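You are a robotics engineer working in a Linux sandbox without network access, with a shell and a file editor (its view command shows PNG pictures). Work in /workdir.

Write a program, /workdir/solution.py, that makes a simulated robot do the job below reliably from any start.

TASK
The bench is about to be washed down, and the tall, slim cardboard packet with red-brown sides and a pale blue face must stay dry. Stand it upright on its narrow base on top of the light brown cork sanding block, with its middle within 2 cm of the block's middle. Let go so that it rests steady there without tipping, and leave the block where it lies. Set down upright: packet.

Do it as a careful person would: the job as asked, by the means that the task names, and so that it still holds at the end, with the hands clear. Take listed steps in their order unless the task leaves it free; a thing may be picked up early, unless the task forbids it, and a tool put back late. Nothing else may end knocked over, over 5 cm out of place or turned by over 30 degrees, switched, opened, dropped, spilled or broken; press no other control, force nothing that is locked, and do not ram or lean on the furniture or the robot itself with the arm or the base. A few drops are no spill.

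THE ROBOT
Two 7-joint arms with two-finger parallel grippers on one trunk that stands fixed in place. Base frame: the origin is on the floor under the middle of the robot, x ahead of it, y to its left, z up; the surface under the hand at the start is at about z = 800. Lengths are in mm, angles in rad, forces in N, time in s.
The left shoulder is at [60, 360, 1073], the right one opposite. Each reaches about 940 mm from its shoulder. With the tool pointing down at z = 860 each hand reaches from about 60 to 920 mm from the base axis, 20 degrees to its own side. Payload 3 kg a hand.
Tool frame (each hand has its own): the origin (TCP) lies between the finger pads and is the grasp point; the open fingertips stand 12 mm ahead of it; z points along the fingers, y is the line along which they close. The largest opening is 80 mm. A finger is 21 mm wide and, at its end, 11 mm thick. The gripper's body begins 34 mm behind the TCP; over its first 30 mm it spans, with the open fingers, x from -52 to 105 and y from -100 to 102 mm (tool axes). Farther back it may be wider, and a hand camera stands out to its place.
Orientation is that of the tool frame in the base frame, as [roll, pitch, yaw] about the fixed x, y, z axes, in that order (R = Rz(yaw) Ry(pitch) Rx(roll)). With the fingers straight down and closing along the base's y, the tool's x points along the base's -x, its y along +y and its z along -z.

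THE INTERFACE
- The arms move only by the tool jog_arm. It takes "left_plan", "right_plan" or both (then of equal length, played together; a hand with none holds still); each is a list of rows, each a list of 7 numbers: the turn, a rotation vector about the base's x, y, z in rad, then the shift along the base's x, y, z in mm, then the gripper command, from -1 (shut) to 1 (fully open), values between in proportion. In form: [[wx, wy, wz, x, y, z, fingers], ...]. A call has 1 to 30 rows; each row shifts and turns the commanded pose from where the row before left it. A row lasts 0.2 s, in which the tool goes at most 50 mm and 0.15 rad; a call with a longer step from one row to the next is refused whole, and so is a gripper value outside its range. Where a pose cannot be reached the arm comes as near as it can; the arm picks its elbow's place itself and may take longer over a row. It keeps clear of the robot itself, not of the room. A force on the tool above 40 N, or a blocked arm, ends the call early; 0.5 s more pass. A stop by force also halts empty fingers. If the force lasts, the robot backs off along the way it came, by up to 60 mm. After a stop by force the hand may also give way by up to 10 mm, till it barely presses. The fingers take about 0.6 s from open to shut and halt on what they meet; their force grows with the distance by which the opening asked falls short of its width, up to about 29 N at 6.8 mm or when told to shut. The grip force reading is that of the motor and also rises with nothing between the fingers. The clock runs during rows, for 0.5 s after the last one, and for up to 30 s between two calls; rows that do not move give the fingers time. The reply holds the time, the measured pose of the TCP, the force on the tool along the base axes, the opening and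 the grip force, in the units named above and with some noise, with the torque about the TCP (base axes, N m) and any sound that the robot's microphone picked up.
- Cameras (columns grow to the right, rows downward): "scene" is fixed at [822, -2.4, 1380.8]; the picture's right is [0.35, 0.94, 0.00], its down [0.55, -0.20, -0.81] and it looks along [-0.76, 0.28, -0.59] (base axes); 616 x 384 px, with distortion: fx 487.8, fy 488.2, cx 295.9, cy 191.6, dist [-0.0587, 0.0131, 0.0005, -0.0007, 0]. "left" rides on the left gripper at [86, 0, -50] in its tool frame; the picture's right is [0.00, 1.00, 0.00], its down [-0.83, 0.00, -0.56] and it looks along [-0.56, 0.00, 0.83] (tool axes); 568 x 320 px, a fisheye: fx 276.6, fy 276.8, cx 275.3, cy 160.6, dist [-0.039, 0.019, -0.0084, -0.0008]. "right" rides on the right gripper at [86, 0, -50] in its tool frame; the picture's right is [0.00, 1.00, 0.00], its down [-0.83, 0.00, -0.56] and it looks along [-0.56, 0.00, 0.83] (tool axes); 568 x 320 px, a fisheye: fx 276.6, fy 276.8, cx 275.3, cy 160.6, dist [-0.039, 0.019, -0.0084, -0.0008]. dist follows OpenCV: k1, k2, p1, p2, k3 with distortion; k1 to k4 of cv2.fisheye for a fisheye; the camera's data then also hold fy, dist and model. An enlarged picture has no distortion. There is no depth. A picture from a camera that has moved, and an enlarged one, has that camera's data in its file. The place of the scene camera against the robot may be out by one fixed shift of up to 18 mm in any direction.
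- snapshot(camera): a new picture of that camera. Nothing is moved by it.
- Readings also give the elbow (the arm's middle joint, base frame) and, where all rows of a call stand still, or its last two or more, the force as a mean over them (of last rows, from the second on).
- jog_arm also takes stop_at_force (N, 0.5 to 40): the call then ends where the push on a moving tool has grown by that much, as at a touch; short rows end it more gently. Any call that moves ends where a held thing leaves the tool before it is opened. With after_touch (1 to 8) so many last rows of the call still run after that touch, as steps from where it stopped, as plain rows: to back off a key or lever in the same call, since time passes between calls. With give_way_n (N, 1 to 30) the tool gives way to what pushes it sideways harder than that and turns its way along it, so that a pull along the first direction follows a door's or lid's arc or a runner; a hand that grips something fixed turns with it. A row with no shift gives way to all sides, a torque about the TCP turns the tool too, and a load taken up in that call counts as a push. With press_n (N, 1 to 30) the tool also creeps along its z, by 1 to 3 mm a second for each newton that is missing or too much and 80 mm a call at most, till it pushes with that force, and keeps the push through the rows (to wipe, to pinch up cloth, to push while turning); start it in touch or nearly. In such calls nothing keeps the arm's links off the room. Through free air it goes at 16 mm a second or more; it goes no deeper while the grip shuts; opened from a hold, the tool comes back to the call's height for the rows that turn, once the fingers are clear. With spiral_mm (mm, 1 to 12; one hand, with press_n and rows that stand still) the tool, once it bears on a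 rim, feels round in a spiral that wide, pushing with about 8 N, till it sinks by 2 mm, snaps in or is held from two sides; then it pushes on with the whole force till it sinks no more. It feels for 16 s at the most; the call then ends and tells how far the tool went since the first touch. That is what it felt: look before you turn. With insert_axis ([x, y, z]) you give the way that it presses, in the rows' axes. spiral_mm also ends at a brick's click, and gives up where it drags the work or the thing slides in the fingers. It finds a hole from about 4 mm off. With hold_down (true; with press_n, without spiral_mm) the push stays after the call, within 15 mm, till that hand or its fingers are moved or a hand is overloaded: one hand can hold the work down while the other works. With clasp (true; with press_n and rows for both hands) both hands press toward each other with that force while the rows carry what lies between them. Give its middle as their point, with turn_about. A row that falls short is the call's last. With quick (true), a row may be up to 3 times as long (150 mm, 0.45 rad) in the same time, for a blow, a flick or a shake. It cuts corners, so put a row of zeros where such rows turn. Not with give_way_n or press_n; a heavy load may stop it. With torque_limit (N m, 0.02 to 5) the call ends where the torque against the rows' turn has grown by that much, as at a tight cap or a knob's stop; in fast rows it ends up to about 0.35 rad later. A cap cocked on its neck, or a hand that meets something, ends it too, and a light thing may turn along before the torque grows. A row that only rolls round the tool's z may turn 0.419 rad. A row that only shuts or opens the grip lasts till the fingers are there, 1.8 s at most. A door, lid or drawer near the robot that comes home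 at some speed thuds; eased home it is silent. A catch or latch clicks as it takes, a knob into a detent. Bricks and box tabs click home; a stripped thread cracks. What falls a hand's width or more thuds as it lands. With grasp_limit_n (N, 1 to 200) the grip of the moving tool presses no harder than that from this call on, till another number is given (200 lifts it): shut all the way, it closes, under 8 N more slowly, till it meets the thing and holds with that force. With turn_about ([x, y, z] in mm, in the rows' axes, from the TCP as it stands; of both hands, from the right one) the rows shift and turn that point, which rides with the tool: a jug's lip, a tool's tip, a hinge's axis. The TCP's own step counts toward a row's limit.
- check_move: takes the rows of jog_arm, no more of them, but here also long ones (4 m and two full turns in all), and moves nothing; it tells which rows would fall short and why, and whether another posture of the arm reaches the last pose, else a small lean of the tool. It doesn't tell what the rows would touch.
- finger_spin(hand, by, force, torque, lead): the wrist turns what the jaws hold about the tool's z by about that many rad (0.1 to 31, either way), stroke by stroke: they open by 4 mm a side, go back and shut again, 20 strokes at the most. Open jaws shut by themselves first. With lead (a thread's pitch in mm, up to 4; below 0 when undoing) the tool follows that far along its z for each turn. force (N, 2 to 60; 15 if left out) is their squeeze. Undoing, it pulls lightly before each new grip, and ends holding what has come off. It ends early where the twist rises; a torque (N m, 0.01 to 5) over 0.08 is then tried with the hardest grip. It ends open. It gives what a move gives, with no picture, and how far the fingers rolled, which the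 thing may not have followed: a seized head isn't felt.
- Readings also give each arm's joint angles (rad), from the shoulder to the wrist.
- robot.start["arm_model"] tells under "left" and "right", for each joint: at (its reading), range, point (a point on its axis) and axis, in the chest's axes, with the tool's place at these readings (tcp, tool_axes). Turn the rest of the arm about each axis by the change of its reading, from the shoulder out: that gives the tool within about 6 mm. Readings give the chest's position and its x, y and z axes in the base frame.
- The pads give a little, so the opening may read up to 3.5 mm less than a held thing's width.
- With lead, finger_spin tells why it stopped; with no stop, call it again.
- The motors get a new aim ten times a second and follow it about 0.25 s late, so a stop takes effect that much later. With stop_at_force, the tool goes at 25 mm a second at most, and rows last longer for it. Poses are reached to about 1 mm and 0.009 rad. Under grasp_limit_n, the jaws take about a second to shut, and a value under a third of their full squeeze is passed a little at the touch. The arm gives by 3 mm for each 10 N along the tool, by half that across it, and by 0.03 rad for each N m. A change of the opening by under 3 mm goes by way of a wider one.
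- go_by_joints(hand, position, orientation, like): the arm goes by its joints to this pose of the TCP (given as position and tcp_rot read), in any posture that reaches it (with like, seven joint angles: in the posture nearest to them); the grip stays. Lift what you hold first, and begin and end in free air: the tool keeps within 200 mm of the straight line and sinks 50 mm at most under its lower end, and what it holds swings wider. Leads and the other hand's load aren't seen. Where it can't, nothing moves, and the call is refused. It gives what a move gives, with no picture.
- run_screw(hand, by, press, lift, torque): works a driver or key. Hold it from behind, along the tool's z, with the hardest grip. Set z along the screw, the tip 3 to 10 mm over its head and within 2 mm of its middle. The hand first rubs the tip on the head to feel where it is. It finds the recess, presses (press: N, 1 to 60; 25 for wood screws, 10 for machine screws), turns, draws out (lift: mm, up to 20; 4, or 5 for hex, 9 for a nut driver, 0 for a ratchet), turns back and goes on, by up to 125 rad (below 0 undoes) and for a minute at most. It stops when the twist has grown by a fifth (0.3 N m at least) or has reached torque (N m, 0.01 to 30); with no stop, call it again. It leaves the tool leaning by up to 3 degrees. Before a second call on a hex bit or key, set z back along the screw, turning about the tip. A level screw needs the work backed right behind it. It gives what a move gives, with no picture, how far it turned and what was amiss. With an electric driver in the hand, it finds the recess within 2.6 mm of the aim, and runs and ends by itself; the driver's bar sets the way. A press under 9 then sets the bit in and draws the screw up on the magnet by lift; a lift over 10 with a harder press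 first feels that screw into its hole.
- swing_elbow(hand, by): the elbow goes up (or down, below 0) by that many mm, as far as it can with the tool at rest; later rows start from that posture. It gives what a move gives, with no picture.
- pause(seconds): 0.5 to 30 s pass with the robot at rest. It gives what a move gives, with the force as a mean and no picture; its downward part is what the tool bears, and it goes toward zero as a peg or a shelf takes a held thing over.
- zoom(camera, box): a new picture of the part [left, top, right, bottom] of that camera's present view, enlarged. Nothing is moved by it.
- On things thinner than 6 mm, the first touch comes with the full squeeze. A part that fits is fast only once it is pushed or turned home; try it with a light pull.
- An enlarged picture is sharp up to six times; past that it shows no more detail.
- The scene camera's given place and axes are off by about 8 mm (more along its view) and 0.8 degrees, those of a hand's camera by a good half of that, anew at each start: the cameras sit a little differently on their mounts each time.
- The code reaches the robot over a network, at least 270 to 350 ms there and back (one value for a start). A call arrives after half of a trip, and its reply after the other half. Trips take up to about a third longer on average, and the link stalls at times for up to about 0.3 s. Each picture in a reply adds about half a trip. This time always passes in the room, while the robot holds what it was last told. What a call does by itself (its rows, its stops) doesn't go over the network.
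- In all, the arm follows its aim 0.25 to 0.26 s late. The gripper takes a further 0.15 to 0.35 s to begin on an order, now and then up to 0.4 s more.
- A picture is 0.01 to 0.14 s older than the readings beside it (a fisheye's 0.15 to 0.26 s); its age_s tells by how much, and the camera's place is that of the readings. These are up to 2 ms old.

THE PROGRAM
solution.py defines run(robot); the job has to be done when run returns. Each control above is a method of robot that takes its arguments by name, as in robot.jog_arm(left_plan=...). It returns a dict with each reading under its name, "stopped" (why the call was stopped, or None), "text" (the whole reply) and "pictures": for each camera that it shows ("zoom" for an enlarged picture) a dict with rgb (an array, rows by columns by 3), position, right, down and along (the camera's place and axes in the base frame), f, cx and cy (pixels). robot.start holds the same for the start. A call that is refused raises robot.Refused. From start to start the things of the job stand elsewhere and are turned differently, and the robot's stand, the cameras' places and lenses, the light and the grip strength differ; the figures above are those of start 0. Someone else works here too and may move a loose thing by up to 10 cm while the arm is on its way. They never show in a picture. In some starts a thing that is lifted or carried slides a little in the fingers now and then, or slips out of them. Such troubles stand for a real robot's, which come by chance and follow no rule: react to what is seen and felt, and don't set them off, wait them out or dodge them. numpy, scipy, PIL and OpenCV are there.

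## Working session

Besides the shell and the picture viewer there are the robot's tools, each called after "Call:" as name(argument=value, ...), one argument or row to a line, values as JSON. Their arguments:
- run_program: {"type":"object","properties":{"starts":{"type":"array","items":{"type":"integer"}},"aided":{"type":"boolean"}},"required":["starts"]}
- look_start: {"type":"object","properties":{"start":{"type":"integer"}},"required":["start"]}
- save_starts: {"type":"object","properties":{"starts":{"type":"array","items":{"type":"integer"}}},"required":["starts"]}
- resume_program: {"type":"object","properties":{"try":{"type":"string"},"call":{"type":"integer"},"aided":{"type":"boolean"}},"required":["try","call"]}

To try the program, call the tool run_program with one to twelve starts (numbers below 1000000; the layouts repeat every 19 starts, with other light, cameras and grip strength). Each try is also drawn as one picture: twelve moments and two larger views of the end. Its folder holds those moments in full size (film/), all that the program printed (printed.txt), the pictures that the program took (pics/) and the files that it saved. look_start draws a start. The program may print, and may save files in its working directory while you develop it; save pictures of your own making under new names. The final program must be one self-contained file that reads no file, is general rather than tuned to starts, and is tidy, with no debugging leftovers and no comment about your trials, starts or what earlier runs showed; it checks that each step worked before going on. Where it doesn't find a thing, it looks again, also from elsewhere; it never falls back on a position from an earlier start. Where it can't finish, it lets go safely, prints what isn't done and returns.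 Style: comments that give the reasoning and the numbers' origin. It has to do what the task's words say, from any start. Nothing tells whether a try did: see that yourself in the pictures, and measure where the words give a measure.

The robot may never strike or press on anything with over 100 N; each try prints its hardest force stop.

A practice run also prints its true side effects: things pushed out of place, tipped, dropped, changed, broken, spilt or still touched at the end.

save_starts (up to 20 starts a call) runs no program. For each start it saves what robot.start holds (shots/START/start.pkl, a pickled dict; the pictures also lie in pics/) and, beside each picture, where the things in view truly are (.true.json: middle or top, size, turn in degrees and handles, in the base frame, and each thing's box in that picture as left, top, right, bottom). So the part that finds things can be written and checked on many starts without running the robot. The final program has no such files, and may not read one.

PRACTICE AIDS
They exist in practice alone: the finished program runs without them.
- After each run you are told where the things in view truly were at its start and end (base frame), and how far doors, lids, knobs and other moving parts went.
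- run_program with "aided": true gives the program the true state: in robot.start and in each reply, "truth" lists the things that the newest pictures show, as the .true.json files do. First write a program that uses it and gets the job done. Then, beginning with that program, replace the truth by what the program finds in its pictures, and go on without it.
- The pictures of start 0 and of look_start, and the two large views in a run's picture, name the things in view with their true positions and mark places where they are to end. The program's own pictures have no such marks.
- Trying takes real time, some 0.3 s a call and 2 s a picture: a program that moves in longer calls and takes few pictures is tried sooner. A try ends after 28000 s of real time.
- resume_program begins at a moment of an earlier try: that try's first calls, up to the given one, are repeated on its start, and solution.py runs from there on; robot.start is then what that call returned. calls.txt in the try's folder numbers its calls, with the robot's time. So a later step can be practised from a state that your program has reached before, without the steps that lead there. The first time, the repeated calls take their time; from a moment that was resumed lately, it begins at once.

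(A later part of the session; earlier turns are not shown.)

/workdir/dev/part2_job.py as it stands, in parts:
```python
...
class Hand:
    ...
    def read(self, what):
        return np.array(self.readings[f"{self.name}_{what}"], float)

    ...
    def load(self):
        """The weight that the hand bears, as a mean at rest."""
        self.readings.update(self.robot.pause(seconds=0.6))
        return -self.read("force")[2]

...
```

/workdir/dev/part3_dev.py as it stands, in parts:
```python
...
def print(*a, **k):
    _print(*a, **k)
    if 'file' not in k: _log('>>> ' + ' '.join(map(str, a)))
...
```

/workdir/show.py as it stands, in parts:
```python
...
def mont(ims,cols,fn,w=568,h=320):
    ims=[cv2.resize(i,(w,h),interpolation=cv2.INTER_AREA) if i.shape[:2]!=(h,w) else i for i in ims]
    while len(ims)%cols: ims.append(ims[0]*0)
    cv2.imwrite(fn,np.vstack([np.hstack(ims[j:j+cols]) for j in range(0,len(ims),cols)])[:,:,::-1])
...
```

```bash
cd /workdir/dev; cat part2_job.py
```

```text
# -------------------------------------------------------------------- moving

SIDE = {"left": 1, "right": -1}
SHOULDER = {"left": np.array([60.0, 360.0]), "right": np.array([60.0, -360.0])}
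# From the arm's link lengths, a hand pointing down gets 745 mm from its shoulder at the
# height of the standing packet's top plus room to let go; 715 keeps the elbow bent.
# Nearer than 240 mm the elbow is folded shut.
REACH = (240.0, 715.0)
ROW_TIME = 0.2
POINTING_DOWN = np.diag([-1.0, 1.0, -1.0])
OPEN, SHUT = 1.0, -1.0
# Hull of an open finger with its link, in tool axes (from the gripper's data).
FINGER = np.array([(x, y, z) for x in (-12, 12)
                   for y, z in ((37, 12), (37, -14), (58, 12), (50, -40), (90, -34))])


class Setback(Exception):
    """A step did not work out; the job goes on from a fresh look."""


class Slip(Setback):
    """The packet moved in the fingers: bad luck, and no reason to give up."""


def tool_axes(yaw, lean=0.0):
    """Fingers down; at yaw 0 they close along y and the camera looks away from the robot."""
    return spin(yaw * UP) @ spin([0.0, lean, 0.0]) @ POINTING_DOWN


def beyond_reach(hand, *points):
    """By how much the worst of these points misses the hand's range; below 0 is inside."""
    radii = [np.linalg.norm(point[:2] - SHOULDER[hand]) for point in points]
    return max(REACH[0] - min(radii), max(radii) - REACH[1])


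class Hand:
    """One arm with its gripper and camera."""

    def __init__(self, robot, name, readings):
        self.robot, self.name, self.readings = robot, name, readings
        self.fingers = OPEN
        self.camera_shift = np.zeros(3)     # correction of the camera's place, tool axes

    def read(self, what):
        return np.array(self.readings[f"{self.name}_{what}"], float)

    @property
    def position(self):
        return self.read("position")

    @property
    def axes(self):
        return Rotation.from_euler("xyz", self.read("tcp_rot")).as_matrix()

    @property
    def yaw(self):
        return heading(self.axes[:, 1]) - np.pi / 2

    def bearing(self, point):
        return heading(point[:2] - SHOULDER[self.name])

    def wrist_yaw(self, yaw, point):
        """yaw or its opposite, whichever is the smaller turn and suits the wrist at point.

        The last joint's nearer stop is 2.08 rad from the arm's own direction.
        """
        now = wrap(self.yaw - self.bearing(self.position))
        offset = now + wrap(yaw - self.bearing(point) - now, np.pi)
        return self.bearing(point) + (offset if abs(offset) < 1.85 else wrap(offset, np.pi))

    def jog(self, rows, **options):
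        """Play rows of (turn, shift); True if nothing stopped them."""
        plan = [[*map(float, row), self.fingers] for row in rows]
        reply = self.robot.jog_arm(**{f"{self.name}_plan": plan}, **options)
        self.readings.update(reply)
        return not reply["stopped"]

    def move(self, position, axes=None, speed=200.0, turn_rate=0.6, guard=None):
        """Go straight to a pose, easing in and out; True if the hand got there.

        With guard, a change of the force by that much ends the move.
        """
        axes = self.axes if axes is None else axes
        step = np.r_[Rotation.from_matrix(axes @ self.axes.T).as_rotvec(), position - self.position]
        if guard:
            speed = min(speed, 25.0)        # the robot's own limit for guarded moves
        seconds = max(np.linalg.norm(step[3:]) / speed, np.linalg.norm(step[:3]) / turn_rate)
        count = max(1, int(np.ceil(seconds / ROW_TIME)))
        legs = -(-count // 27)              # 30 rows a call: 27, 2 for easing, 1 to settle
        shares = np.convolve(np.ones(-(-count // legs)), [0.3, 0.4, 0.3, 0.0])
        rows = np.outer(shares / shares.sum(), step / legs)
        for _ in range(legs):
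            if not self.jog(rows, **({"stop_at_force": guard} if guard else {})):
                return False
        return np.linalg.norm(position - self.position) < 15

    def go(self, position, axes=None, **options):
        """A move through free air, which has to arrive."""
        if not self.move(position, axes, **options):
            raise Setback(f"the {self.name} hand did not get to {np.round(position)}")

    def rise(self, height, **options):
        """Straight up to that height, if the hand is lower."""
        if self.position[2] < height - 3:
            self.move(np.r_[self.position[:2], height], **options)

    def set_fingers(self, command, **options):
        self.fingers = command
        self.jog(np.zeros((2, 6)), **options)

    def load(self):
        """The weight that the hand bears, as a mean at rest."""
        self.readings.update(self.robot.pause(seconds=0.6))
        return -self.read("force")[2]

    def look(self):
        picture = self.robot.snapshot(camera=self.name)["pictures"][self.name]
        view = View(picture, self.axes @ self.camera_shift)
        if self.read("width") > 70:
            for side in (-1, 1):
                view = view.without(FINGER * [1, side, 1] @ self.axes.T + self.position)
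        return view


# ------------------------------------------------------------------- the job

FOUND = 0.72             # agreement from which a fit counts; 1 is a perfect match
SURE = 0.8               # agreement from which no second opinion is sought
TRAVEL_HEIGHT = 1170.0   # fingertips 65 mm above the packet even when it is on the block
# Places to look from (x, |y|, z, lean): the camera looks 34 degrees ahead of the fingers,
# so the hand leans back to take in the bench's near edge too.
LOOKOUTS = [(340, 260, 1370, 0.2), (520, 220, 1350, 0.2), (400, 480, 1370, 0.2)]
PARKED = (340, 560, 1300, 0.26)
HOVER = (PACKET.half[2] + 58) * UP   # clears the packet's top even if it is on the block
GRIP_DEPTH = 27.0        # TCP below the packet's top; the palm is 34 mm behind the TCP
END_GRIP = 21.0          # from a lying packet's end and upper face: its corner swings past the palm
LIGHT_GRIP = 7.0         # bears one end of the packet (2.5 N) but lets it swivel
MOST_SLIDE = 18.0        # of the 39 mm that the fingers overlap; after more, grip anew
CLEARANCE = 16.0         # carried base over the block's top: room for a few small slides
CARRY_HEIGHT = BLOCK_TOP + CLEARANCE
# Landing at 200 mm/s would tip a 40 x 262 mm box, so it is carried at well under half that.
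CARRY_SPEED = 80.0
TOUCH = 3.0              # above the force noise (0.5 N), under the packet's weight (5 N)
ALLOWED_OFFSET = 20.0    # from the task
SURVEY_ERROR = 9.0       # of an offset measured from a lookout: about three pixels
MOST_ATTEMPTS = 30       # each slip, hand-over or fall takes one
MOST_SETBACKS = 8        # not counting slips


class Job:
    def __init__(self, robot):
        readings = dict(robot.start)
        self.hands = {name: Hand(robot, name, readings) for name in SIDE}
        self.hand, self.idle = self.hands.values()      # the hand at work and the other
        self.block = None       # where the block was last seen
        self.in_hand = None     # the held packet's pose in tool axes, as last seen
        self.taken_from = None  # the hand's position and yaw when it gripped the packet
        self.lined_up = False   # whether it was last let go on the block's middle

    # Looking for things

    def post(self, hand, lookout):
        x, y, z, lean = lookout
        if hand.position[2] < TRAVEL_HEIGHT:
            hand.rise(TRAVEL_HEIGHT, speed=120.0)
        self.turn_toward(hand, np.array([x, SIDE[hand.name] * y, z]), 0.0, lean)

    def turn_toward(self, hand, position, yaw, lean=0.0, **options):
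        """Go to a pose, turning the way round that keeps the wrist off its stops."""
        start = hand.bearing(hand.position) + wrap(hand.yaw - hand.bearing(hand.position))
        end = hand.bearing(position) + wrap(yaw - hand.bearing(position))
        if abs(end - start) > 2.8:
            hand.go((hand.position + position) / 2, tool_axes((start + end) / 2), **options)
        hand.go(position, tool_axes(end, lean), **options)

    def survey(self):
        """Find the packet and the block with both hands' cameras, from more places if need be."""
        views = []
        for lookout in LOOKOUTS:
            # A hand that is over on the other's side makes way first.
            for hand in sorted(self.hands.values(), key=lambda h: SIDE[h.name] * h.position[1]):
                self.post(hand, lookout)
            views += [hand.look() for hand in self.hands.values()]
            packet = self.find_packet(views)
            if packet.score < (FOUND if lookout is LOOKOUTS[-1] else SURE):
                missing = "packet"
            elif not self.find_block(views, packet):
                missing = "block"
            else:
                return packet, views
        raise Setback(f"the {missing} is not to be seen")

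    def find_standing(self, views, near=None, within=0.0):
        """The upright packet, on the bench or on the block."""
        low = search(views, PACKET, STANDING, BENCH, near, within)
        if self.block is None:
            return low
        high = search(views, PACKET, STANDING, BLOCK_TOP, self.block.centre, 70)
        if self.gap_to_block(high.centre) > 5:
            return low
        # From above the two look much alike; but beside the block the packet's middle
        # keeps half its thickness (20 mm) away from it.
        if self.gap_to_block(low.centre) < 10:
            return high._replace(score=max(low.score, high.score))
        return best_of([low, high])

    def find_packet(self, views):
        packet = self.find_standing(views)
        if packet.score < SURE:
            packet = best_of([packet, self.find_lying(views)])
        return packet

    def find_lying(self, views):
        flat = best_of(search(views, PACKET, rest) for rest in (ON_FACE, ON_SIDE))
        # It may be propped up on the block or on something else.
        return best_of([flat, fit(views, PACKET, flat, [7, 7, 7], [0.06] * 3, need=1.4)])

    def find_block(self, views, packet, within=None):
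        """Update the block's pose from pictures that may also show the packet; True if found."""
        views = [view.without(PACKET.points_at(packet)) for view in views]
        if self.block is not None:
            # Where it was, a part of it is enough: the packet may be hiding the rest.
            block = fit(views, BLOCK, self.block, [7, 7, 0], [0, 0, 0.05], need=0.15)
            if block.score >= FOUND and np.linalg.norm(block.centre - self.block.centre) < 25:
                self.block = block
                return True
        block = search(views, BLOCK, STANDING, BENCH, self.block.centre if within else None, within)
        if block.score >= FOUND:
            self.block = block
        return block.score >= FOUND

    def offset_on_block(self, packet, views):
        """The packet's distance from the block's middle, as a mean over the pictures.

        It is taken within each picture, so that the error of the camera's place cancels.
        """
        offsets, weights = [], []
        for view in views:
            upper = fit([view], PACKET, packet, [7, 7, 0], [0, 0, 0.1], need=0.7)
            lower = fit([view.without(PACKET.points_at(upper))], BLOCK, self.block,
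                        [7, 7, 0], [0, 0, 0.05], need=0.6)
            offsets.append((upper.centre - lower.centre)[:2])
            weights.append(max(min(upper.score, lower.score) - 0.5, 0.001))
        return np.linalg.norm(np.average(offsets, axis=0, weights=weights))

    def employ(self, name):
        """Put one hand to work and the other out of its way."""
        self.hand = self.hands[name]
        self.idle = next(hand for hand in self.hands.values() if hand is not self.hand)
        self.post(self.idle, PARKED)

    # Picking up

    def pick(self, packet):
        hand = self.hand
        # Hover till a picture taken on the spot shows the packet right below.
        for _ in range(6):
            yaw = hand.wrist_yaw(heading(packet.axes[:, 0]), packet.centre)
            self.turn_toward(hand, packet.centre + HOVER, yaw)
            packet = self.find_standing([hand.look()], hand.position, 120)
            if packet.score < FOUND:
                raise Setback("the packet is not where it was")
            if (np.linalg.norm(packet.centre + HOVER - hand.position) < 5
                    and abs(wrap(heading(packet.axes[:, 0]) - hand.yaw, np.pi)) < 0.06):
                break
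        else:
            raise Setback("the packet does not keep still")
        floor = base_of(packet)[2]
        top = floor + PACKET_SIZE[2]
        if not hand.move(np.r_[packet.centre[:2], top - GRIP_DEPTH], tool_axes(yaw), guard=2 * TOUCH):
            raise Setback("the hand met something on its way down")

        depth = top - hand.position[2]
        self.in_hand = Pose(np.array([0, 0, PACKET.half[2] - depth]), POINTING_DOWN)
        try:
            self.see_in_hand(hand.look())
            hand.set_fingers(SHUT, grasp_limit_n=200)
            if abs(hand.read("width") - PACKET_SIZE[1]) > 4:
                raise Setback("the fingers did not close on the packet's faces")
            self.see_in_hand(hand.look())
        except Setback:
            self.let_go()
            raise
        # The packet is now midway between the fingers and still on its floor. Where the
        # picture puts it otherwise, that is the error of the camera's place.
        centre, axes, _ = self.in_hand
        error = (centre + axes[:, 2] * (PACKET.half[2] - depth)) * [0, 1, 1]
        hand.camera_shift = hand.camera_shift - error
        self.in_hand = Pose(centre - error, axes)
        self.taken_from = hand.position, hand.yaw
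        hand.move(hand.position + (CARRY_HEIGHT - floor) * UP, speed=60.0)

    def see_in_hand(self, view, swings=(0.0,)):
        """Fit the packet between the fingers, where it may have slid down or swung."""
        tcp, tool = self.hand.position, self.hand.axes
        centre, axes, _ = self.in_hand
        pivot = -centre @ axes
        fits = []
        for swing, slide in itertools.product(swings, (0.0, 14.0, 28.0)):
            turned = tool @ spin([0.0, swing, 0.0])
            guess = Pose(tcp + turned @ centre - slide * UP, turned @ axes)
            spread = np.where(np.abs(axes[1]) > 0.7, 0.04, 0.015)
            fits.append(fit([view], PACKET, guess, [5, 5, 6], spread, 0.3, pivot))
        packet = best_of(fits)
        if packet.score < 0.85 and len(swings) == 1:
            return self.see_in_hand(view, (0.0, -0.12, 0.12, -0.25, 0.25))
        if packet.score < FOUND:
            raise Setback("the packet is not to be seen between the fingers")
        self.in_hand = Pose((packet.centre - tcp) @ tool, tool.T @ packet.axes)

    # Carrying and setting down

    @property
    def held(self):
        """The held packet's pose in the base frame."""
        tool = self.hand.axes
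        return Pose(self.hand.position + tool @ self.in_hand.centre, tool @ self.in_hand.axes)

    def check_grip(self):
        if self.hand.read("width") < PACKET_SIZE[1] - 10:
            self.in_hand = None
            raise Slip("the packet slipped out of the fingers")

    def observe(self):
        """See how the packet hangs and where the block is; False if the block is not found.

        Both come from one picture, so that the camera's errors cancel between them.
        """
        self.check_grip()
        view = self.hand.look()
        self.see_in_hand(view)
        # Whoever moves the block moves it 100 mm at most.
        return self.find_block([view], self.held, 130)

    def bring(self, base, yaw=None, **options):
        """Move the held packet's base to a point, upright, the hand turning to yaw."""
        hand, packet = self.hand, self.held
        # Under 2 degrees a tilt is mostly the camera's error, and harmless on letting go.
        if tilt_of(packet) > 0.035:
            level = Rotation.align_vectors([UP], [packet.axes[:, 2]])[0].as_matrix()
        else:
            level = np.eye(3)
        turn = 0.0 if yaw is None else (
            wrap(yaw - hand.bearing(base)) + hand.bearing(base)
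            - wrap(hand.yaw - hand.bearing(hand.position)) - hand.bearing(hand.position))
        offset = hand.position - base_of(packet)
        start, axes = base_of(packet), hand.axes
        legs = 2 if abs(turn) > 2.8 else 1
        for leg in range(1, legs + 1):
            change = spin(turn * leg / legs * UP) @ level
            arrived = hand.move(start + (base - start) * leg / legs + change @ offset, change @ axes,
                                **{"speed": CARRY_SPEED, "turn_rate": 0.35, **options})
            self.check_grip()
            if not arrived:
                return False
        return True

    def gap_to_block(self, point):
        """Distance of a point from the block's outline seen from above; below 0 is inside."""
        return np.max(np.abs((point - self.block.centre) @ self.block.axes)[:2] - BLOCK.half[:2])

    def gate(self):
        """A point beside the block, and the direction from the block to it.

        A packet that slipped while half over the block's edge would tip. So the edge is
        crossed squarely and with the packet's thin way, which keeps that stretch short
        and has a finger on the side to which it would fall.
        """
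        base, block = base_of(self.held), self.block
        options = []
        for axis, sign in itertools.product((0, 1), (-1, 1)):
            normal = sign * block.axes[:, axis]
            point = np.r_[(block.centre + normal * (BLOCK.half[axis] + 55))[:2], CARRY_HEIGHT]
            behind = max(0.0, 30 + BLOCK.half[axis] - normal @ (base - block.centre))
            # Nearer the robot than either thing has stood, the bench may end.
            inward = max(0.0, min(base[0], block.centre[0]) - point[0])
            cost = (np.linalg.norm(point - base) + 4 * behind + 2 * inward + 30 * (axis == 0)
                    + 5 * max(0.0, beyond_reach(self.hand.name, point)))
            options.append((cost, point, normal))
        return min(options, key=lambda option: option[0])[1:]

    def deliver(self):
        """Carry the packet over the block and stand it there, looking before each move."""
        hand = self.hand
        for _ in range(12):
            seen = self.observe()
            base, block = base_of(self.held), self.block
            middle = np.r_[block.centre[:2], CARRY_HEIGHT]
            gap = self.gap_to_block(base)
            gate, normal = self.gate()
            crossing = hand.wrist_yaw(heading(normal) + np.pi / 2, middle)
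            at_gate = np.linalg.norm(gate - base) < 20 and abs(wrap(crossing - hand.yaw)) < 0.2
            # From afar the block may be behind the camera, but not from its gate onward.
            if not seen and (at_gate or gap < 20):
                raise Setback("the block is not where it was")
            slide = self.in_hand.centre[2] - (PACKET.half[2] - GRIP_DEPTH)
            if slide > MOST_SLIDE and gap > -15:
                raise Slip("the packet has slid too far down in the fingers")

            if base[2] < CARRY_HEIGHT - 5:
                self.bring(np.r_[base[:2], CARRY_HEIGHT])
            elif beyond_reach(hand.name, middle) > 25:
                return self.hand_over()
            elif gap < -15:
                # Lined up with the block, the whole base has support.
                yaw = hand.wrist_yaw(heading(block.axes[:, 0]), middle)
                if np.linalg.norm((middle - base)[:2]) > 5 or abs(wrap(yaw - hand.yaw)) > 0.1:
                    self.bring(middle, yaw, guard=TOUCH)
                elif self.lower_onto(BLOCK_TOP, middle):
                    self.lined_up = True
                    return self.let_go()
            elif at_gate or gap < 20:
                self.bring(middle, crossing if at_gate else None, guard=TOUCH)
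            else:
                self.bring(gate, crossing)
        raise Setback("the packet could not be lined up with the block")

    def hand_over(self):
        """Stand the packet on the bench, on the way to the block, where both hands reach."""
        start = base_of(self.held)
        stops = [np.r_[(start + share * (self.block.centre - start))[:2], CARRY_HEIGHT]
                 for share in np.linspace(0, 1, 21)]
        stop = min(stops, key=lambda point: max(beyond_reach(name, point) for name in SIDE)
                   + 1000 * (self.gap_to_block(point) < 80))
        self.bring(stop, self.hand.wrist_yaw(self.hand.yaw, stop))
        self.put_aside()

    def lower_onto(self, floor, point):
        """Lower the packet at point; True once something at that height bears it."""
        hand = self.hand
        weight = hand.load()
        for _ in range(3):
            touched = not self.bring(np.r_[point[:2], floor - 8], speed=12.0, guard=TOUCH)
            if not touched:
                break
            # The arm gives 0.3 mm a newton, so 1.5 mm more hands the weight over.
            hand.move(hand.position - 1.5 * UP)
            if hand.load() < max(0.4 * weight, 1.0):
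                self.check_grip()
                self.see_in_hand(hand.look())
                if abs(base_of(self.held)[2] - floor) < 10:
                    return True
                break
        self.bring(np.r_[base_of(self.held)[:2], CARRY_HEIGHT])
        return False

    def put_aside(self):
        """Stand the held packet on the bench, clear of the block, and let go."""
        for _ in range(4):
            self.observe()
            base = base_of(self.held)
            # The base's corners are 43 mm from its middle.
            if self.gap_to_block(base) < 45 or tilt_of(self.held) > 0.05:
                self.bring(np.r_[base[:2], CARRY_HEIGHT])
                if self.gap_to_block(base) < 45:
                    self.bring(self.gate()[0], guard=TOUCH)
            elif self.lower_onto(BENCH, base):
                return self.let_go()
        raise Setback("no place was found to stand the packet")

    def put_back(self):
        """Return the packet to where it was taken from, by touch alone, and let go."""
        hand = self.hand
        position, yaw = self.taken_from
        height = max(hand.position[2], BLOCK_TOP + PACKET_SIZE[2])
        hand.rise(height, speed=60.0)
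        hand.move(np.r_[position[:2], height], tool_axes(yaw), speed=CARRY_SPEED, turn_rate=0.35)
        hand.move(position - 5 * UP, guard=TOUCH)
        self.let_go()

    def let_go(self):
        self.hand.set_fingers(OPEN)
        self.in_hand = None
        self.hand.rise(self.hand.position[2] + 85, speed=60.0)

    # Standing a fallen packet up

    def tell_ends(self, packet):
        """The lying packet's pose, its top end told by the red band on a face seen from aside."""
        hand = self.hand
        yaw = hand.wrist_yaw(heading(packet.axes[:, 2]) + np.pi / 2, packet.centre)
        aside = packet.centre + 90 * tool_axes(yaw)[:, 0]
        self.turn_toward(hand, np.r_[packet.centre[:2], TRAVEL_HEIGHT], yaw)
        hand.move(np.r_[aside[:2], BENCH + 270])
        view = hand.look()
        twins = [fit([view], PACKET, Pose(packet.centre, packet.axes * flip), [7, 7, 7], [0.05] * 3, 0.6)
                 for flip in ([1, 1, 1], [1, -1, -1])]
        centre, axes, score = best_of(twins)
        if score < FOUND:
            raise Setback("the fallen packet is not where it was")
        # With the outline held the same, only the colours of the faces decide.
        both = np.array([axes, axes * [1, -1, -1]])
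        return Pose(centre, both[view.agreement(PACKET, np.array([centre] * 2), both, 3.0)[0].argmax()])

    def grip_end(self, packet):
        """Take a light grip across a lying packet's top end; returns the packet's pose."""
        hand = self.hand
        upper = upper_face(packet)
        spot = (upper + UP) * (PACKET.half - END_GRIP)
        # Come down in stages, with a closer look at each.
        for height in (250.0, 150.0, 90.0, 55.0):
            point = packet.centre + packet.axes @ spot
            yaw = hand.wrist_yaw(heading(-packet.axes[:, 2]), point)
            self.turn_toward(hand, point + height * UP, yaw, speed=120.0)
            packet = fit([hand.look()], PACKET, packet, [6, 6, 6], [0.04] * 3, 0.3, spot)
            if packet.score < FOUND:
                raise Setback("the fallen packet is not where it was")
        point = packet.centre + packet.axes @ spot
        point[2] = max(point[2], BENCH + 16)            # the fingertips are 12 mm ahead
        axes = tool_axes(hand.wrist_yaw(heading(-packet.axes[:, 2]), point))
        # Across the packet's width the fingers have 2.5 mm to spare. If one lands on the
        # packet, the torque tells which, and the hand steps to that side.
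        for _ in range(6):
            hand.go(point + 45 * UP, axes, speed=40.0)
            torque = hand.read("torque")
            hand.move(point, axes, guard=TOUCH + 1)
            if hand.position[2] < point[2] + 12:
                break
            hand.move(hand.position - 2.5 * UP)     # after a stop the hand barely presses
            point = point - 3.5 * axes[:, 1] * np.sign((hand.read("torque") - torque) @ axes[:, 0])
        else:
            raise Setback("the fingers do not get round the fallen packet")
        hand.set_fingers(SHUT, grasp_limit_n=LIGHT_GRIP)
        if abs(hand.read("width") - np.abs(np.cross(upper, UP)) @ PACKET_SIZE) > 5:
            self.let_go()
            raise Setback("the fingers did not close on the fallen packet")
        return packet

    def stand_up(self, packet):
        """Tip a fallen packet back onto its base, its top end swivelling in the fingers."""
        ends = base_of(packet), 2 * packet.centre - base_of(packet)
        name = min(SIDE, key=lambda name: beyond_reach(name, *ends))
        if beyond_reach(name, *ends) > 45:
            raise Setback("the fallen packet is out of reach")
        self.employ(name)
        packet = self.grip_end(self.tell_ends(packet))

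        # The hinge is the base's lower edge; the fingers go round it on an arc.
        hand, along = self.hand, packet.axes[:, 2]
        hinge = base_of(packet) - packet.axes @ (upper_face(packet) * PACKET.half)
        axis = np.cross(along, UP) / np.linalg.norm(np.cross(along, UP))
        share = np.linspace(0, 1, 30)
        turns = spin(np.outer(share * tilt_of(packet), axis))
        arc = hinge + turns @ (hand.position - hinge)
        # The pads' friction would lift the base before the packet is upright. So the arc
        # ends a little low, at the usual grip depth, and keeps the base on its floor.
        floor = BLOCK_TOP if self.gap_to_block(hinge) < 0 else BENCH
        arc[:, 2] += ramp(share, 0, 0.4) * (floor - hinge[2])
        arc[:, 2] += ramp(share, 0.75, 1) * (floor + PACKET_SIZE[2] - GRIP_DEPTH - arc[-1, 2])
        centre = turns[-1] @ (packet.centre - hand.position)
        hand.jog(np.hstack([np.zeros((29, 3)), np.diff(arc, axis=0)]))
        self.check_grip()

        # Fingers and base both slide a little on the way, which leaves a lean. It stands
        # by itself only under 0.15 rad, so the top is led over the base by sight.
        centre[2] = GRIP_DEPTH - PACKET.half[2]
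        self.in_hand = Pose(centre @ hand.axes, hand.axes.T @ turns[-1] @ packet.axes)
        try:
            for _ in range(4):
                self.see_in_hand(hand.look(), (-0.2, -0.1, 0.0, 0.1, 0.2))
                if tilt_of(self.held) < 0.05:
                    break
                lean = self.held.axes[:, 2] @ hand.axes[:, 0] * hand.axes[:, 0]
                hand.move(hand.position - lean * (PACKET_SIZE[2] - GRIP_DEPTH), speed=30.0)
        finally:
            self.let_go()

    # The whole

    def attempt(self):
        """The next step of the job, from a fresh look; True when nothing is left to do."""
        packet, views = self.survey()
        standing = tilt_of(packet) < 0.5
        if standing and base_of(packet)[2] > BLOCK_TOP - 1:
            offset = self.offset_on_block(packet, views)
            # A packet that was lined up from close by only needs confirming.
            if offset < ALLOWED_OFFSET - (0.0 if self.lined_up else SURVEY_ERROR):
                print(f"Done: the packet stands on the block, {offset:.0f} mm from its middle.")
                return True
        self.lined_up = False
        if not standing:
            self.stand_up(packet)
            return False
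        # Best is a hand that reaches both things; else the packet's hand passes it on.
        self.employ(min(SIDE, key=lambda name: (
            max(0.0, beyond_reach(name, packet.centre)),
            beyond_reach(name, packet.centre, self.block.centre))))
        self.pick(packet)
        self.deliver()
        return False

    def recover(self):
        """Get the working hand empty and clear without dropping anything."""
        if self.in_hand is not None:
            try:
                self.put_aside()
            except Setback as why:
                print(f"Setback: {why}.")
        if self.in_hand is not None:
            self.put_back()
        if self.hand.read("width") > 30 and self.hand.fingers == SHUT:
            self.let_go()
        # Empty fingers rise before they open: a packet that slipped may be rocking below.
        self.hand.rise(TRAVEL_HEIGHT, speed=80.0)
        self.hand.set_fingers(OPEN)


def run(robot):
    job, trouble, patience = Job(robot), "too many steps were needed", MOST_SETBACKS
    for _ in range(MOST_ATTEMPTS):
        try:
            if job.attempt():
                return
        except (Setback, robot.Refused) as why:
            trouble = why
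            print(f"Setback: {why}.")
            job.recover()
            patience -= not isinstance(why, Slip)
            if not patience:
                break
    print(f"Not done: the packet is not known to stand on the block ({trouble}).")
```

```bash
cd /workdir/dev; cat part3_dev.py; echo ------; cat t4.py; echo ------; cat t6.py; echo -----; cat sh.py; echo ----; cat ed.py; cat build.sh; ls /workdir /workdir/runs /workdir/shots
```

```text
# ---- development logging (not in the final program)
import pickle, time, traceback
class _Spy:
    def __init__(s, r):
        s._r = r; s.start = r.start; s.Refused = r.Refused; s.T = {}; s.shots = []; s.last = dict(r.start); s.see(r.start)
    def see(s, o):
        t = o.get('truth') or []
        for x in (t if isinstance(t, list) else t['things']): s.T[x['name']] = x
    def __getattr__(s, name):
        def call(**kw):
            o = getattr(s._r, name)(**kw); s.see(o); s.last.update({k: v for k, v in o.items() if k not in ('pictures', 'truth')})
            who = [f.name for f in traceback.extract_stack()[:-1] if f.name not in ('<module>', 'run', '_run', 'attempt', 'jog', '<listcomp>', '_run_module_as_main', '_run_code', 'move', 'go', 'look')][-3:]
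            p = s.T.get('lawn feed packet', {}); b = s.T.get('sanding block', {})
            tr = f"P {p.get('centre')} {p.get('yaw')} {p.get('tilt')} B {b.get('centre')} {b.get('yaw')}".replace('.0', '') if p else ''
            if name == 'snapshot':
                s.shots.append(dict(who=who, pic=o['pictures'][kw['camera']], cam=kw['camera'], T=dict(s.T), last=dict(s.last)))
                _log(f"  snap{len(s.shots)-1} {kw['camera']} {'/'.join(who)}")
            else:
                h = 'left' if 'left_plan' in kw else 'right' if 'right_plan' in kw else (_J[0].hand.name if _J and _J[0].hand else 'left')
                _log(f"{o.get('t')} {'/'.join(who)} {h[0]} {o.get(h+'_position')} F{o.get(h+'_force')} w{o.get(h+'_width')} {(o.get('stopped') or '')[11:70]} {[str(o[k])[:90] for k in o if 'reach' in k] or ''} {tr}")
            return o
        return call
_J = []
def _log(t):
    with open('log.txt', 'a') as f: print(t, file=f)
def _wrap(name, fmt):
    f = getattr(Job, name)
    def g(self, *a, **k):
        t = time.process_time(); r = f(self, *a, **k); _log(f'    {name}: {fmt(self, r)} ({time.process_time()-t:.1f}s)'); return r
    g.__name__ = name; setattr(Job, name, g)
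def _p(p): return f"{p.centre.round()} yaw {np.degrees(heading(p.axes[:,0])):.0f} tilt {np.degrees(tilt_of(p)):.1f} s={p.score:.2f}"
_wrap('find_standing', lambda s, r: _p(r))
_wrap('find_lying', lambda s, r: _p(r))
_wrap('tell_ends', lambda s, r: f'{r.centre.round()} top toward {r.axes[:,2].round(2)}')
_wrap('offset_on_block', lambda s, r: round(r,1))
_wrap('find_block', lambda s, r: f"{r} {_p(s.block) if s.block else None}")
_wrap('see_in_hand', lambda s, r: f"rel {s.in_hand.centre.round(1)} base {base_of(s.held).round()} tilt {np.degrees(tilt_of(s.held)):.1f} shift {s.hand.camera_shift.round(1)}")
_init = Job.__init__
def _i(self, r): _init(self, r); _J[:] = [self]
Job.__init__ = _i
_run = run
_print = print
def print(*a, **k):
    _print(*a, **k)
    if 'file' not in k: _log('>>> ' + ' '.join(map(str, a)))
def run(robot):
    spy = _Spy(robot)
    try:
        if 'prepare' in globals(): prepare(spy)
        _run(spy)
    finally:
        pickle.dump(spy.shots, open('shots.pkl', 'wb'))
------
# offline survey check on logged snapshots
import pickle,glob,time,sys
from part1_vision import *
FINGER=np.array([(x,y,z) for x in(-12,12) for y,z in((37,12),(37,-14),(58,12),(50,-40),(90,-34))])
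def mk(pic,last,h):
    v=View(pic); tcp=np.array(last[h+'_position']); R=Rotation.from_euler('xyz',last[h+'_tcp_rot']).as_matrix()
    if last[h+'_width']>70:
        for s in(-1,1): v=v.without(FINGER*[1,s,1]@R.T+tcp)
    return v
def tp(t): return Pose(np.array(t['centre']),spin(np.radians(t['yaw'])*UP))
def err(a,b): return f"{np.round(a.centre-b.centre)[:2]} {np.degrees(wrap(heading(a.axes[:,0])-heading(b.axes[:,0]),np.pi)):5.1f} s={a.score:.2f}"
def pairs():
    for f in sorted(glob.glob('../runs/00[34]*/data.pkl')):
        for e in pickle.load(open(f,'rb')):
            if e['tag']=='survey': yield f.split('/')[2],[(e['pics'][c],e['last'],c) for c in('left','right')],e['T']
    for f in sorted(glob.glob('../runs/005*/shots.pkl')):
        S=pickle.load(open(f,'rb')); seen=set()
        for i in range(len(S)-1):
            if 'survey' in S[i]['who'] and S[i]['cam']=='left' and 'survey' in S[i+1]['who']:
                key=(tuple(S[i+1]['T']['lawn feed packet']['centre']),round(S[i]['last']['left_position'][0],-2))
                if key in seen: continue
                seen.add(key); yield f.split('/')[2]+f':{i}',[(e['pic'],e['last'],e['cam']) for e in S[i:i+2]],S[i+1]['T']
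def one(a):
    n,ps,T=a; V=[mk(*p) for p in ps]; P=tp(T['lawn feed packet']); K=tp(T['sanding block'])
    t=time.process_time(); p=search(V,PACKET,STANDING); q=search(V,PACKET,STANDING,BLOCK_TOP,K.centre,130); t1=time.process_time()
    b=best_of([p,q]); k=search([v.without(PACKET.points_at(b)) for v in V],BLOCK,STANDING); t2=time.process_time()
    l=[search(V,PACKET,r).score for r in(ON_FACE,ON_SIDE)]; t3=time.process_time()
    fk=search([v.without(BLOCK.points_at(K)) for v in V],BLOCK,STANDING)
    return f"{n} z{P.centre[2]:.0f} P {err(b,P)} ({p.score:.2f} {q.score:.2f} ly {l[0]:.2f} {l[1]:.2f}) B {err(k,K)} f{fk.score:.2f} t {t1-t:.0f} {t2-t1:.0f} {t3-t2:.0f}"
if __name__=='__main__':
    from multiprocessing import Pool
    with Pool() as p:
        for r in p.imap(one,pairs()): print(r)
------
from t4 import *
from t2 import draw
sys.path.insert(0,'..'); from show import mont
ims=[]
for a in sys.argv[1:]:
  r,ids=a.split(':'); S=pickle.load(open(f'../runs/{r}/shots.pkl','rb'))
  for i in map(int,ids.split(',')):
    e=S[i]; v=mk(e['pic'],e['last'],e['cam']); ims+= [e['pic']['rgb'],(v.kind*255*v.usable[...,None]).astype(np.uint8)]
mont(ims,2,'../pics/show.png')
-----
import sys,pickle,cv2,numpy as np
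sys.path.insert(0,'/workdir'); from show import mont
ims=[]
for a in sys.argv[1:]:
    r,ids=a.split(':')
    S=pickle.load(open(f'/workdir/runs/{r}/shots.pkl','rb'))
    for i in map(int,ids.split(',')):
        im=S[i]['pic']['rgb'].copy(); cv2.putText(im,f"{r} {i} {S[i]['cam']}",(5,20),0,.6,(0,255,255),2); ims.append(im)
mont(ims,3 if len(ims)>4 else 2,'/workdir/pics/show.png')
----
class Ed:
    def __init__(s,f): s.f=f; s.s=open(f).read()
    def rep(s,a,b,n=1):
        assert s.s.count(a)==n,(a,s.s.count(a)); s.s=s.s.replace(a,b)
    def between(s,a,b,new):
        i=s.s.index(a); j=s.s.index(b,i); s.s=s.s[:i]+new+s.s[j:]
    def save(s): open(s.f,'w').write(s.s)
#!/bin/bash
cd /workdir/dev; cat part0_head.py <(echo) part1_vision.py part2_job.py "$@" > ../solution.py; python3 -m py_compile ../solution.py
/workdir:
__pycache__
collect1.py
dev
mont.py
pics
runs
shots
show.py
solution.py
start0
stats.py
tab.py

/workdir/runs:
002_start0
002_start1
002_start2
003_start3
003_start4
003_start5
003_start6
003_start7
003_start8
004_start0
004_start1
004_start10
004_start11
004_start12
004_start13
004_start14
004_start15
004_start16
004_start17
004_start2
004_start9
005_start13
005_start16
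005_start18
005_start4
006_start16
006_start35
006_start4
007_start20
007_start21
007_start22
008_start20
008_start21
008_start22
009_start21
009_start22
009_start23
009_start24
010_start21
010_start24
010_start25
010_start26
010_start27
011_start101
011_start102
011_start103
011_start104
011_start105
011_start106
011_start107
011_start108
011_start109
011_start110

/workdir/shots:
0
1
10
11
12
13
14
15
16
17
18
2
3
4
5
6
7
8
9
```

Call:
save_starts(
  starts=[500,501,502,503,504,505,506,507,508,509,510,511,512,513,514,515,516,517,518,519],
)

```text
shots/500: start.pkl, pics/000_scene.true.json, pics/000_right.true.json, pics/000_left.true.json
shots/501: start.pkl, pics/000_scene.true.json, pics/000_right.true.json, pics/000_left.true.json
shots/502: start.pkl, pics/000_scene.true.json, pics/000_right.true.json, pics/000_left.true.json
shots/503: start.pkl, pics/000_scene.true.json, pics/000_right.true.json, pics/000_left.true.json
shots/504: start.pkl, pics/000_scene.true.json, pics/000_right.true.json, pics/000_left.true.json
shots/505: start.pkl, pics/000_scene.true.json, pics/000_right.true.json, pics/000_left.true.json
shots/506: start.pkl, pics/000_scene.true.json, pics/000_right.true.json, pics/000_left.true.json
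shots/507: start.pkl, pics/000_scene.true.json, pics/000_right.true.json, pics/000_left.true.json
shots/508: start.pkl, pics/000_scene.true.json, pics/000_right.true.json, pics/000_left.true.json
shots/509: start.pkl, pics/000_scene.true.json, pics/000_right.true.json, pics/000_left.true.json
shots/510: start.pkl, pics/000_scene.true.json, pics/000_right.true.json, pics/000_left.true.json
shots/511: start.pkl, pics/000_scene.true.json, pics/000_right.true.json, pics/000_left.true.json
shots/512: start.pkl, pics/000_scene.true.json, pics/000_right.true.json, pics/000_left.true.json
shots/513: start.pkl, pics/000_scene.true.json, pics/000_right.true.json, pics/000_left.true.json
shots/514: start.pkl, pics/000_scene.true.json, pics/000_right.true.json, pics/000_left.true.json
shots/515: start.pkl, pics/000_scene.true.json, pics/000_right.true.json, pics/000_left.true.json
shots/516: start.pkl, pics/000_scene.true.json, pics/000_right.true.json, pics/000_left.true.json
shots/517: start.pkl, pics/000_scene.true.json, pics/000_right.true.json, pics/000_left.true.json
shots/518: start.pkl, pics/000_scene.true.json, pics/000_right.true.json, pics/000_left.true.json
shots/519: start.pkl, pics/000_scene.true.json, pics/000_right.true.json, pics/000_left.true.json
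```

Call:
save_starts(
  starts=[520,521,522,523,524,525,526,527,528,529,530,531,532,533,534,535,536,537,538,103],
)

```text
shots/520: start.pkl, pics/000_scene.true.json, pics/000_right.true.json, pics/000_left.true.json
shots/521: start.pkl, pics/000_scene.true.json, pics/000_right.true.json, pics/000_left.true.json
shots/522: start.pkl, pics/000_scene.true.json, pics/000_right.true.json, pics/000_left.true.json
shots/523: start.pkl, pics/000_scene.true.json, pics/000_right.true.json, pics/000_left.true.json
shots/524: start.pkl, pics/000_scene.true.json, pics/000_right.true.json, pics/000_left.true.json
shots/525: start.pkl, pics/000_scene.true.json, pics/000_right.true.json, pics/000_left.true.json
shots/526: start.pkl, pics/000_scene.true.json, pics/000_right.true.json, pics/000_left.true.json
shots/527: start.pkl, pics/000_scene.true.json, pics/000_right.true.json, pics/000_left.true.json
shots/528: start.pkl, pics/000_scene.true.json, pics/000_right.true.json, pics/000_left.true.json
shots/529: start.pkl, pics/000_scene.true.json, pics/000_right.true.json, pics/000_left.true.json
shots/530: start.pkl, pics/000_scene.true.json, pics/000_right.true.json, pics/000_left.true.json
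shots/531: start.pkl, pics/000_scene.true.json, pics/000_right.true.json, pics/000_left.true.json
shots/532: start.pkl, pics/000_scene.true.json, pics/000_right.true.json, pics/000_left.true.json
shots/533: start.pkl, pics/000_scene.true.json, pics/000_right.true.json, pics/000_left.true.json
shots/534: start.pkl, pics/000_scene.true.json, pics/000_right.true.json, pics/000_left.true.json
shots/535: start.pkl, pics/000_scene.true.json, pics/000_right.true.json, pics/000_left.true.json
shots/536: start.pkl, pics/000_scene.true.json, pics/000_right.true.json, pics/000_left.true.json
shots/537: start.pkl, pics/000_scene.true.json, pics/000_right.true.json, pics/000_left.true.json
shots/538: start.pkl, pics/000_scene.true.json, pics/000_right.true.json, pics/000_left.true.json
shots/103: start.pkl, pics/000_scene.true.json, pics/000_right.true.json, pics/000_left.true.json
```

```bash
cd /workdir; cat show.py; cat > dev/c1.py <<'E'
import pickle,sys,cv2,numpy as np
sys.path.insert(0,'/workdir'); from show import mont
ims=[]
for s in sys.argv[1:]:
    d=pickle.load(open(f'/workdir/shots/{s}/start.pkl','rb'))
    for c in('left','right'):
        im=cv2.resize(d['pictures'][c]['rgb'],None,fx=.5,fy=.5,interpolation=cv2.INTER_AREA); cv2.putText(im,f"{s}{c[0]}",(3,14),0,.45,(0,255,0),1); ims.append(im)
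mont(ims,6,'/workdir/pics/show.png')
E
python3 dev/c1.py $(seq 500 519) 103
```

```text
import pickle,cv2,numpy as np,sys
def mont(ims,cols,fn,w=568,h=320):
    ims=[cv2.resize(i,(w,h),interpolation=cv2.INTER_AREA) if i.shape[:2]!=(h,w) else i for i in ims]
    while len(ims)%cols: ims.append(ims[0]*0)
    cv2.imwrite(fn,np.vstack([np.hstack(ims[j:j+cols]) for j in range(0,len(ims),cols)])[:,:,::-1])
if __name__=='__main__':
    ims=[]
    for a in sys.argv[1:]:
        r,tags=a.split(':')
        for e in pickle.load(open(f'runs/{r}/data.pkl','rb')):
            for c,p in e['pics'].items():
                if e['tag'] in tags.split(',') and c!='scene':
                    im=p['rgb'].copy(); cv2.putText(im,f"{r[4:]} {e['tag']} {c}",(5,20),0,.6,(0,255,255),2); ims.append(im)
    mont(ims,3,'pics/show.png')
```

View /workdir/pics/show.png

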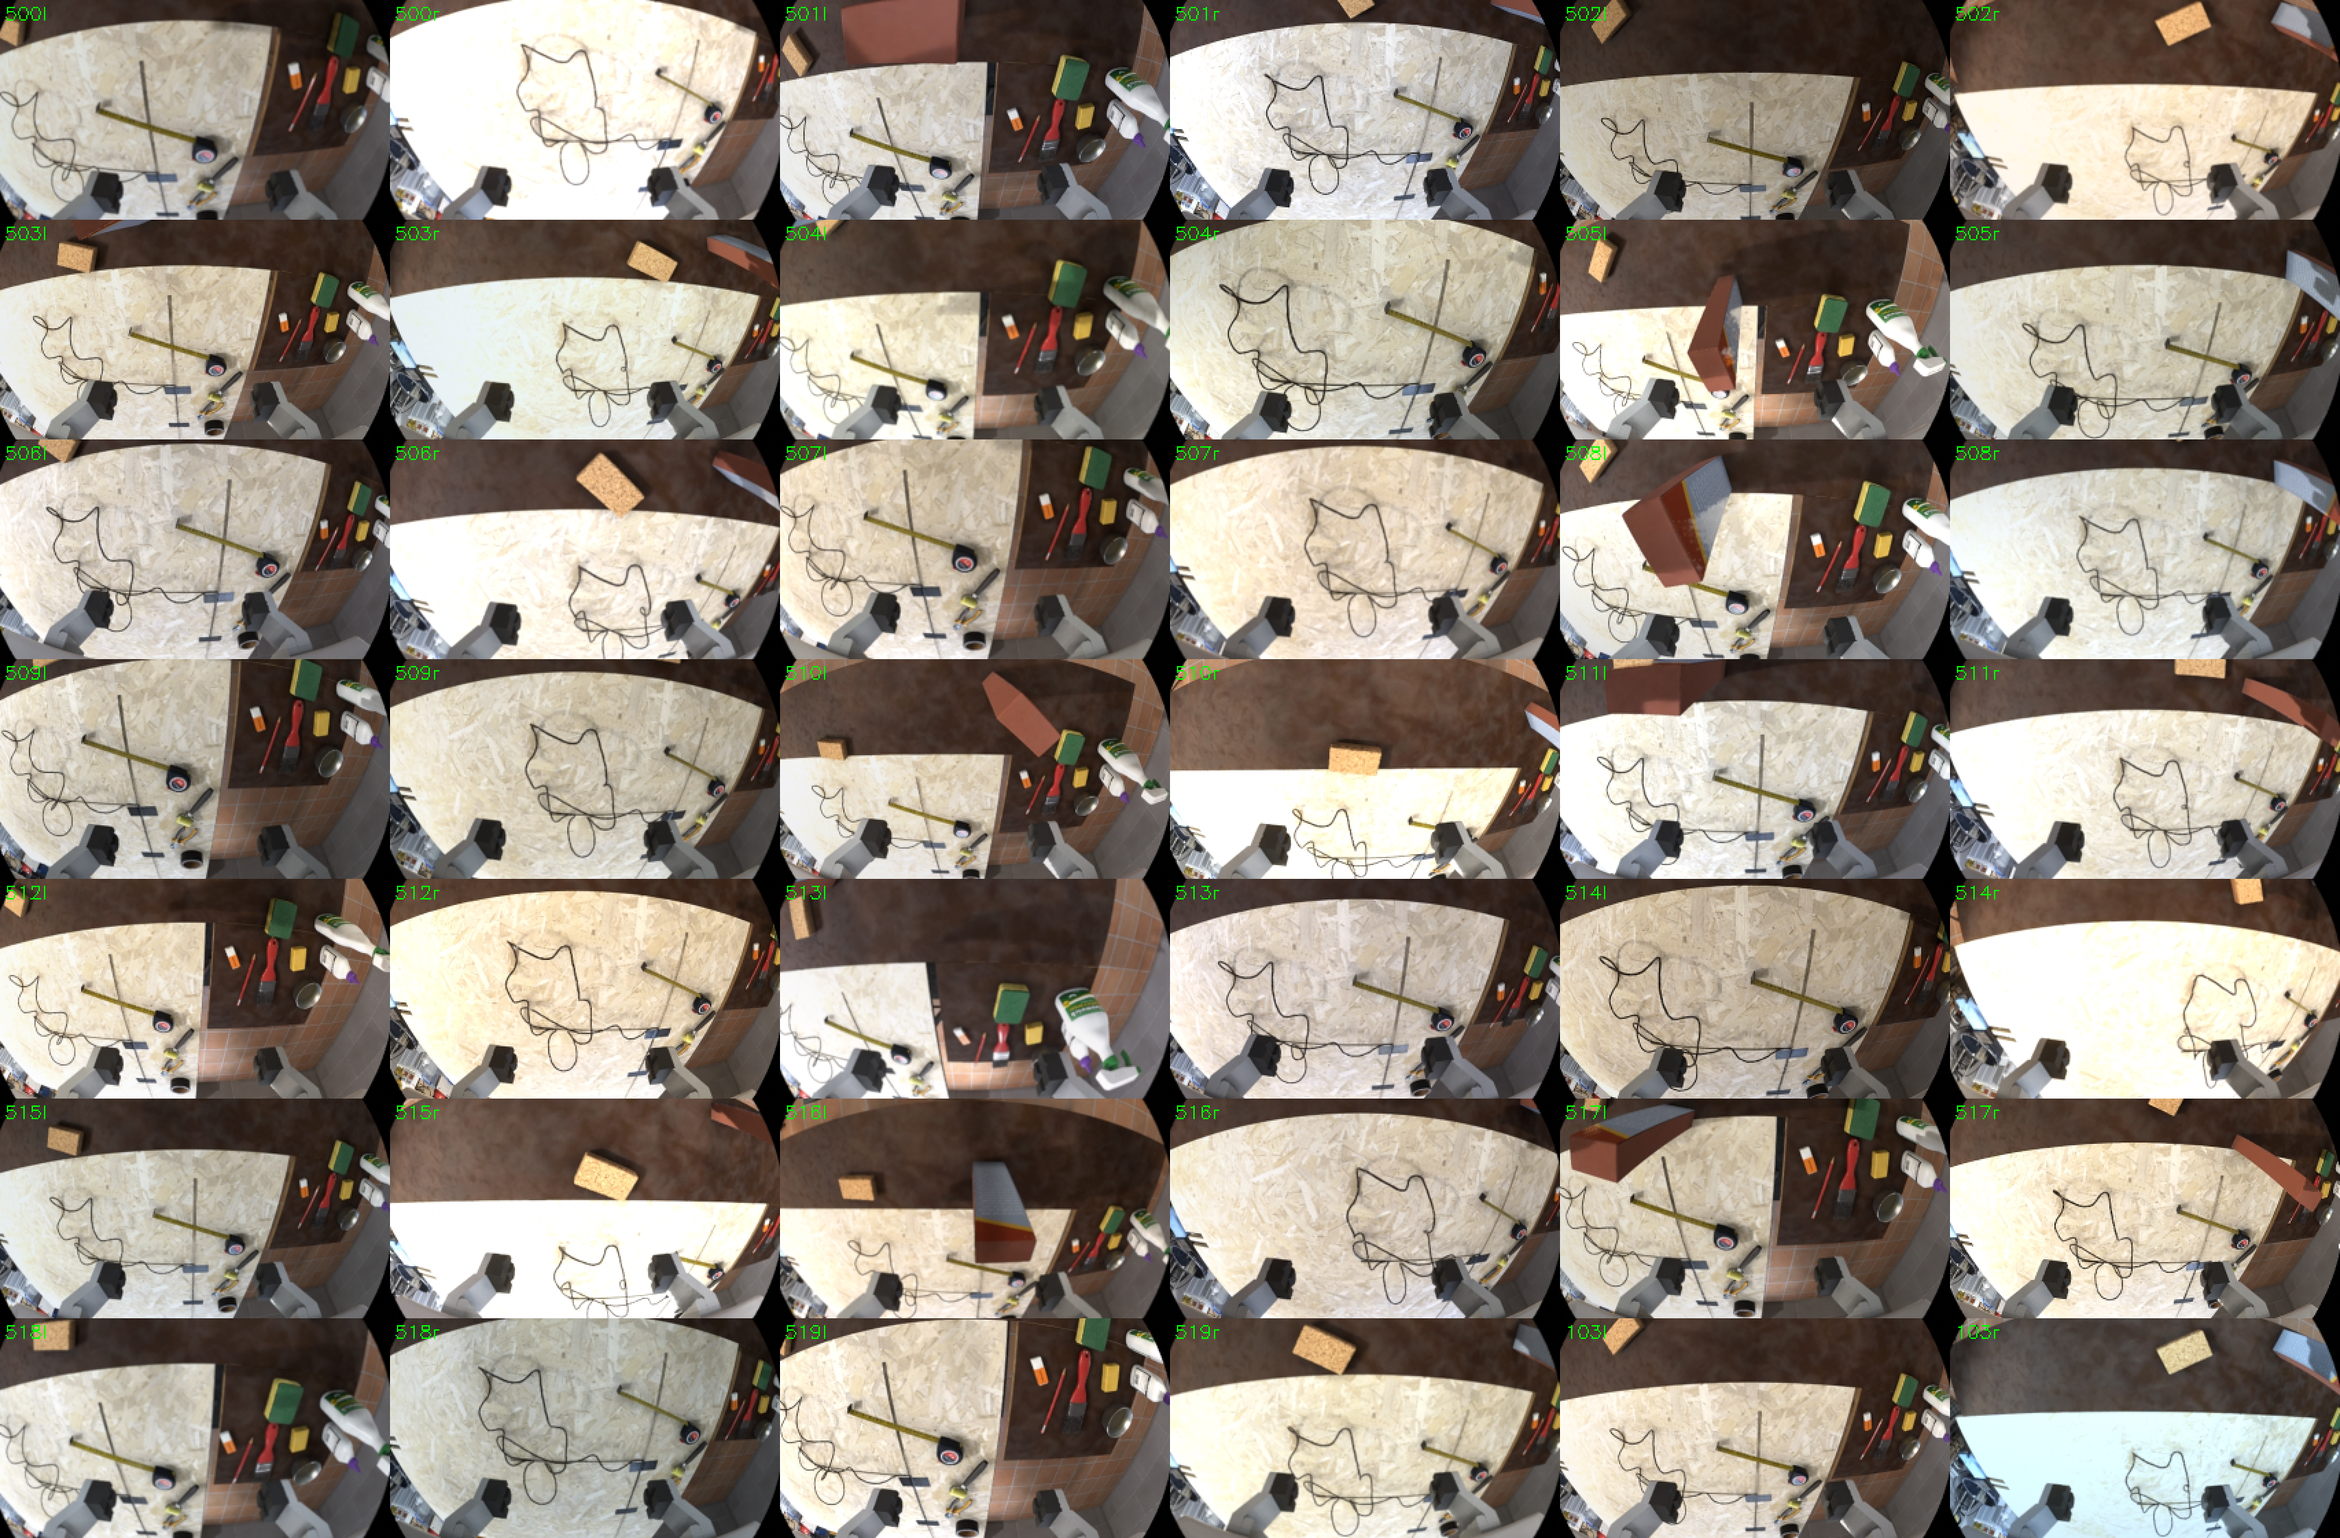

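```bash
cd /workdir/dev; python3 - <<'E'
import json,pickle
print(open('../shots/103/pics/000_right.true.json').read()[:900])
import cv2,numpy as np,sys
sys.path.insert(0,'..'); from show import mont
ims=[]
for s,c in((103,'right'),(510,'left'),(514,'right'),(502,'left')):
    d=pickle.load(open(f'../shots/{s}/start.pkl','rb')); im=d['pictures'][c]['rgb'][200:,60:508]
    ims.append(cv2.resize(im,None,fx=3,fy=3,interpolation=cv2.INTER_NEAREST))
cv2.imwrite('../pics/show.png',np.vstack(ims)[:,:,::-1])
E
```

```text
{"time_s": 0.0, "things": [{"name": "lawn feed packet", "centre": [351.0, 92.0, 931.0], "size": [75.0, 40.0, 262.0], "yaw": -24.0, "tilt": 0, "foot_top_z": [800.0, 1062.0], "box": [456, -6, 575, 118]}, {"name": "sanding block", "centre": [415.0, -193.0, 815.0], "size": [110.0, 62.0, 30.0], "yaw": 119.0, "tilt": 0, "foot_top_z": [800.0, 830.0], "box": [299, 11, 386, 86]}]}
```

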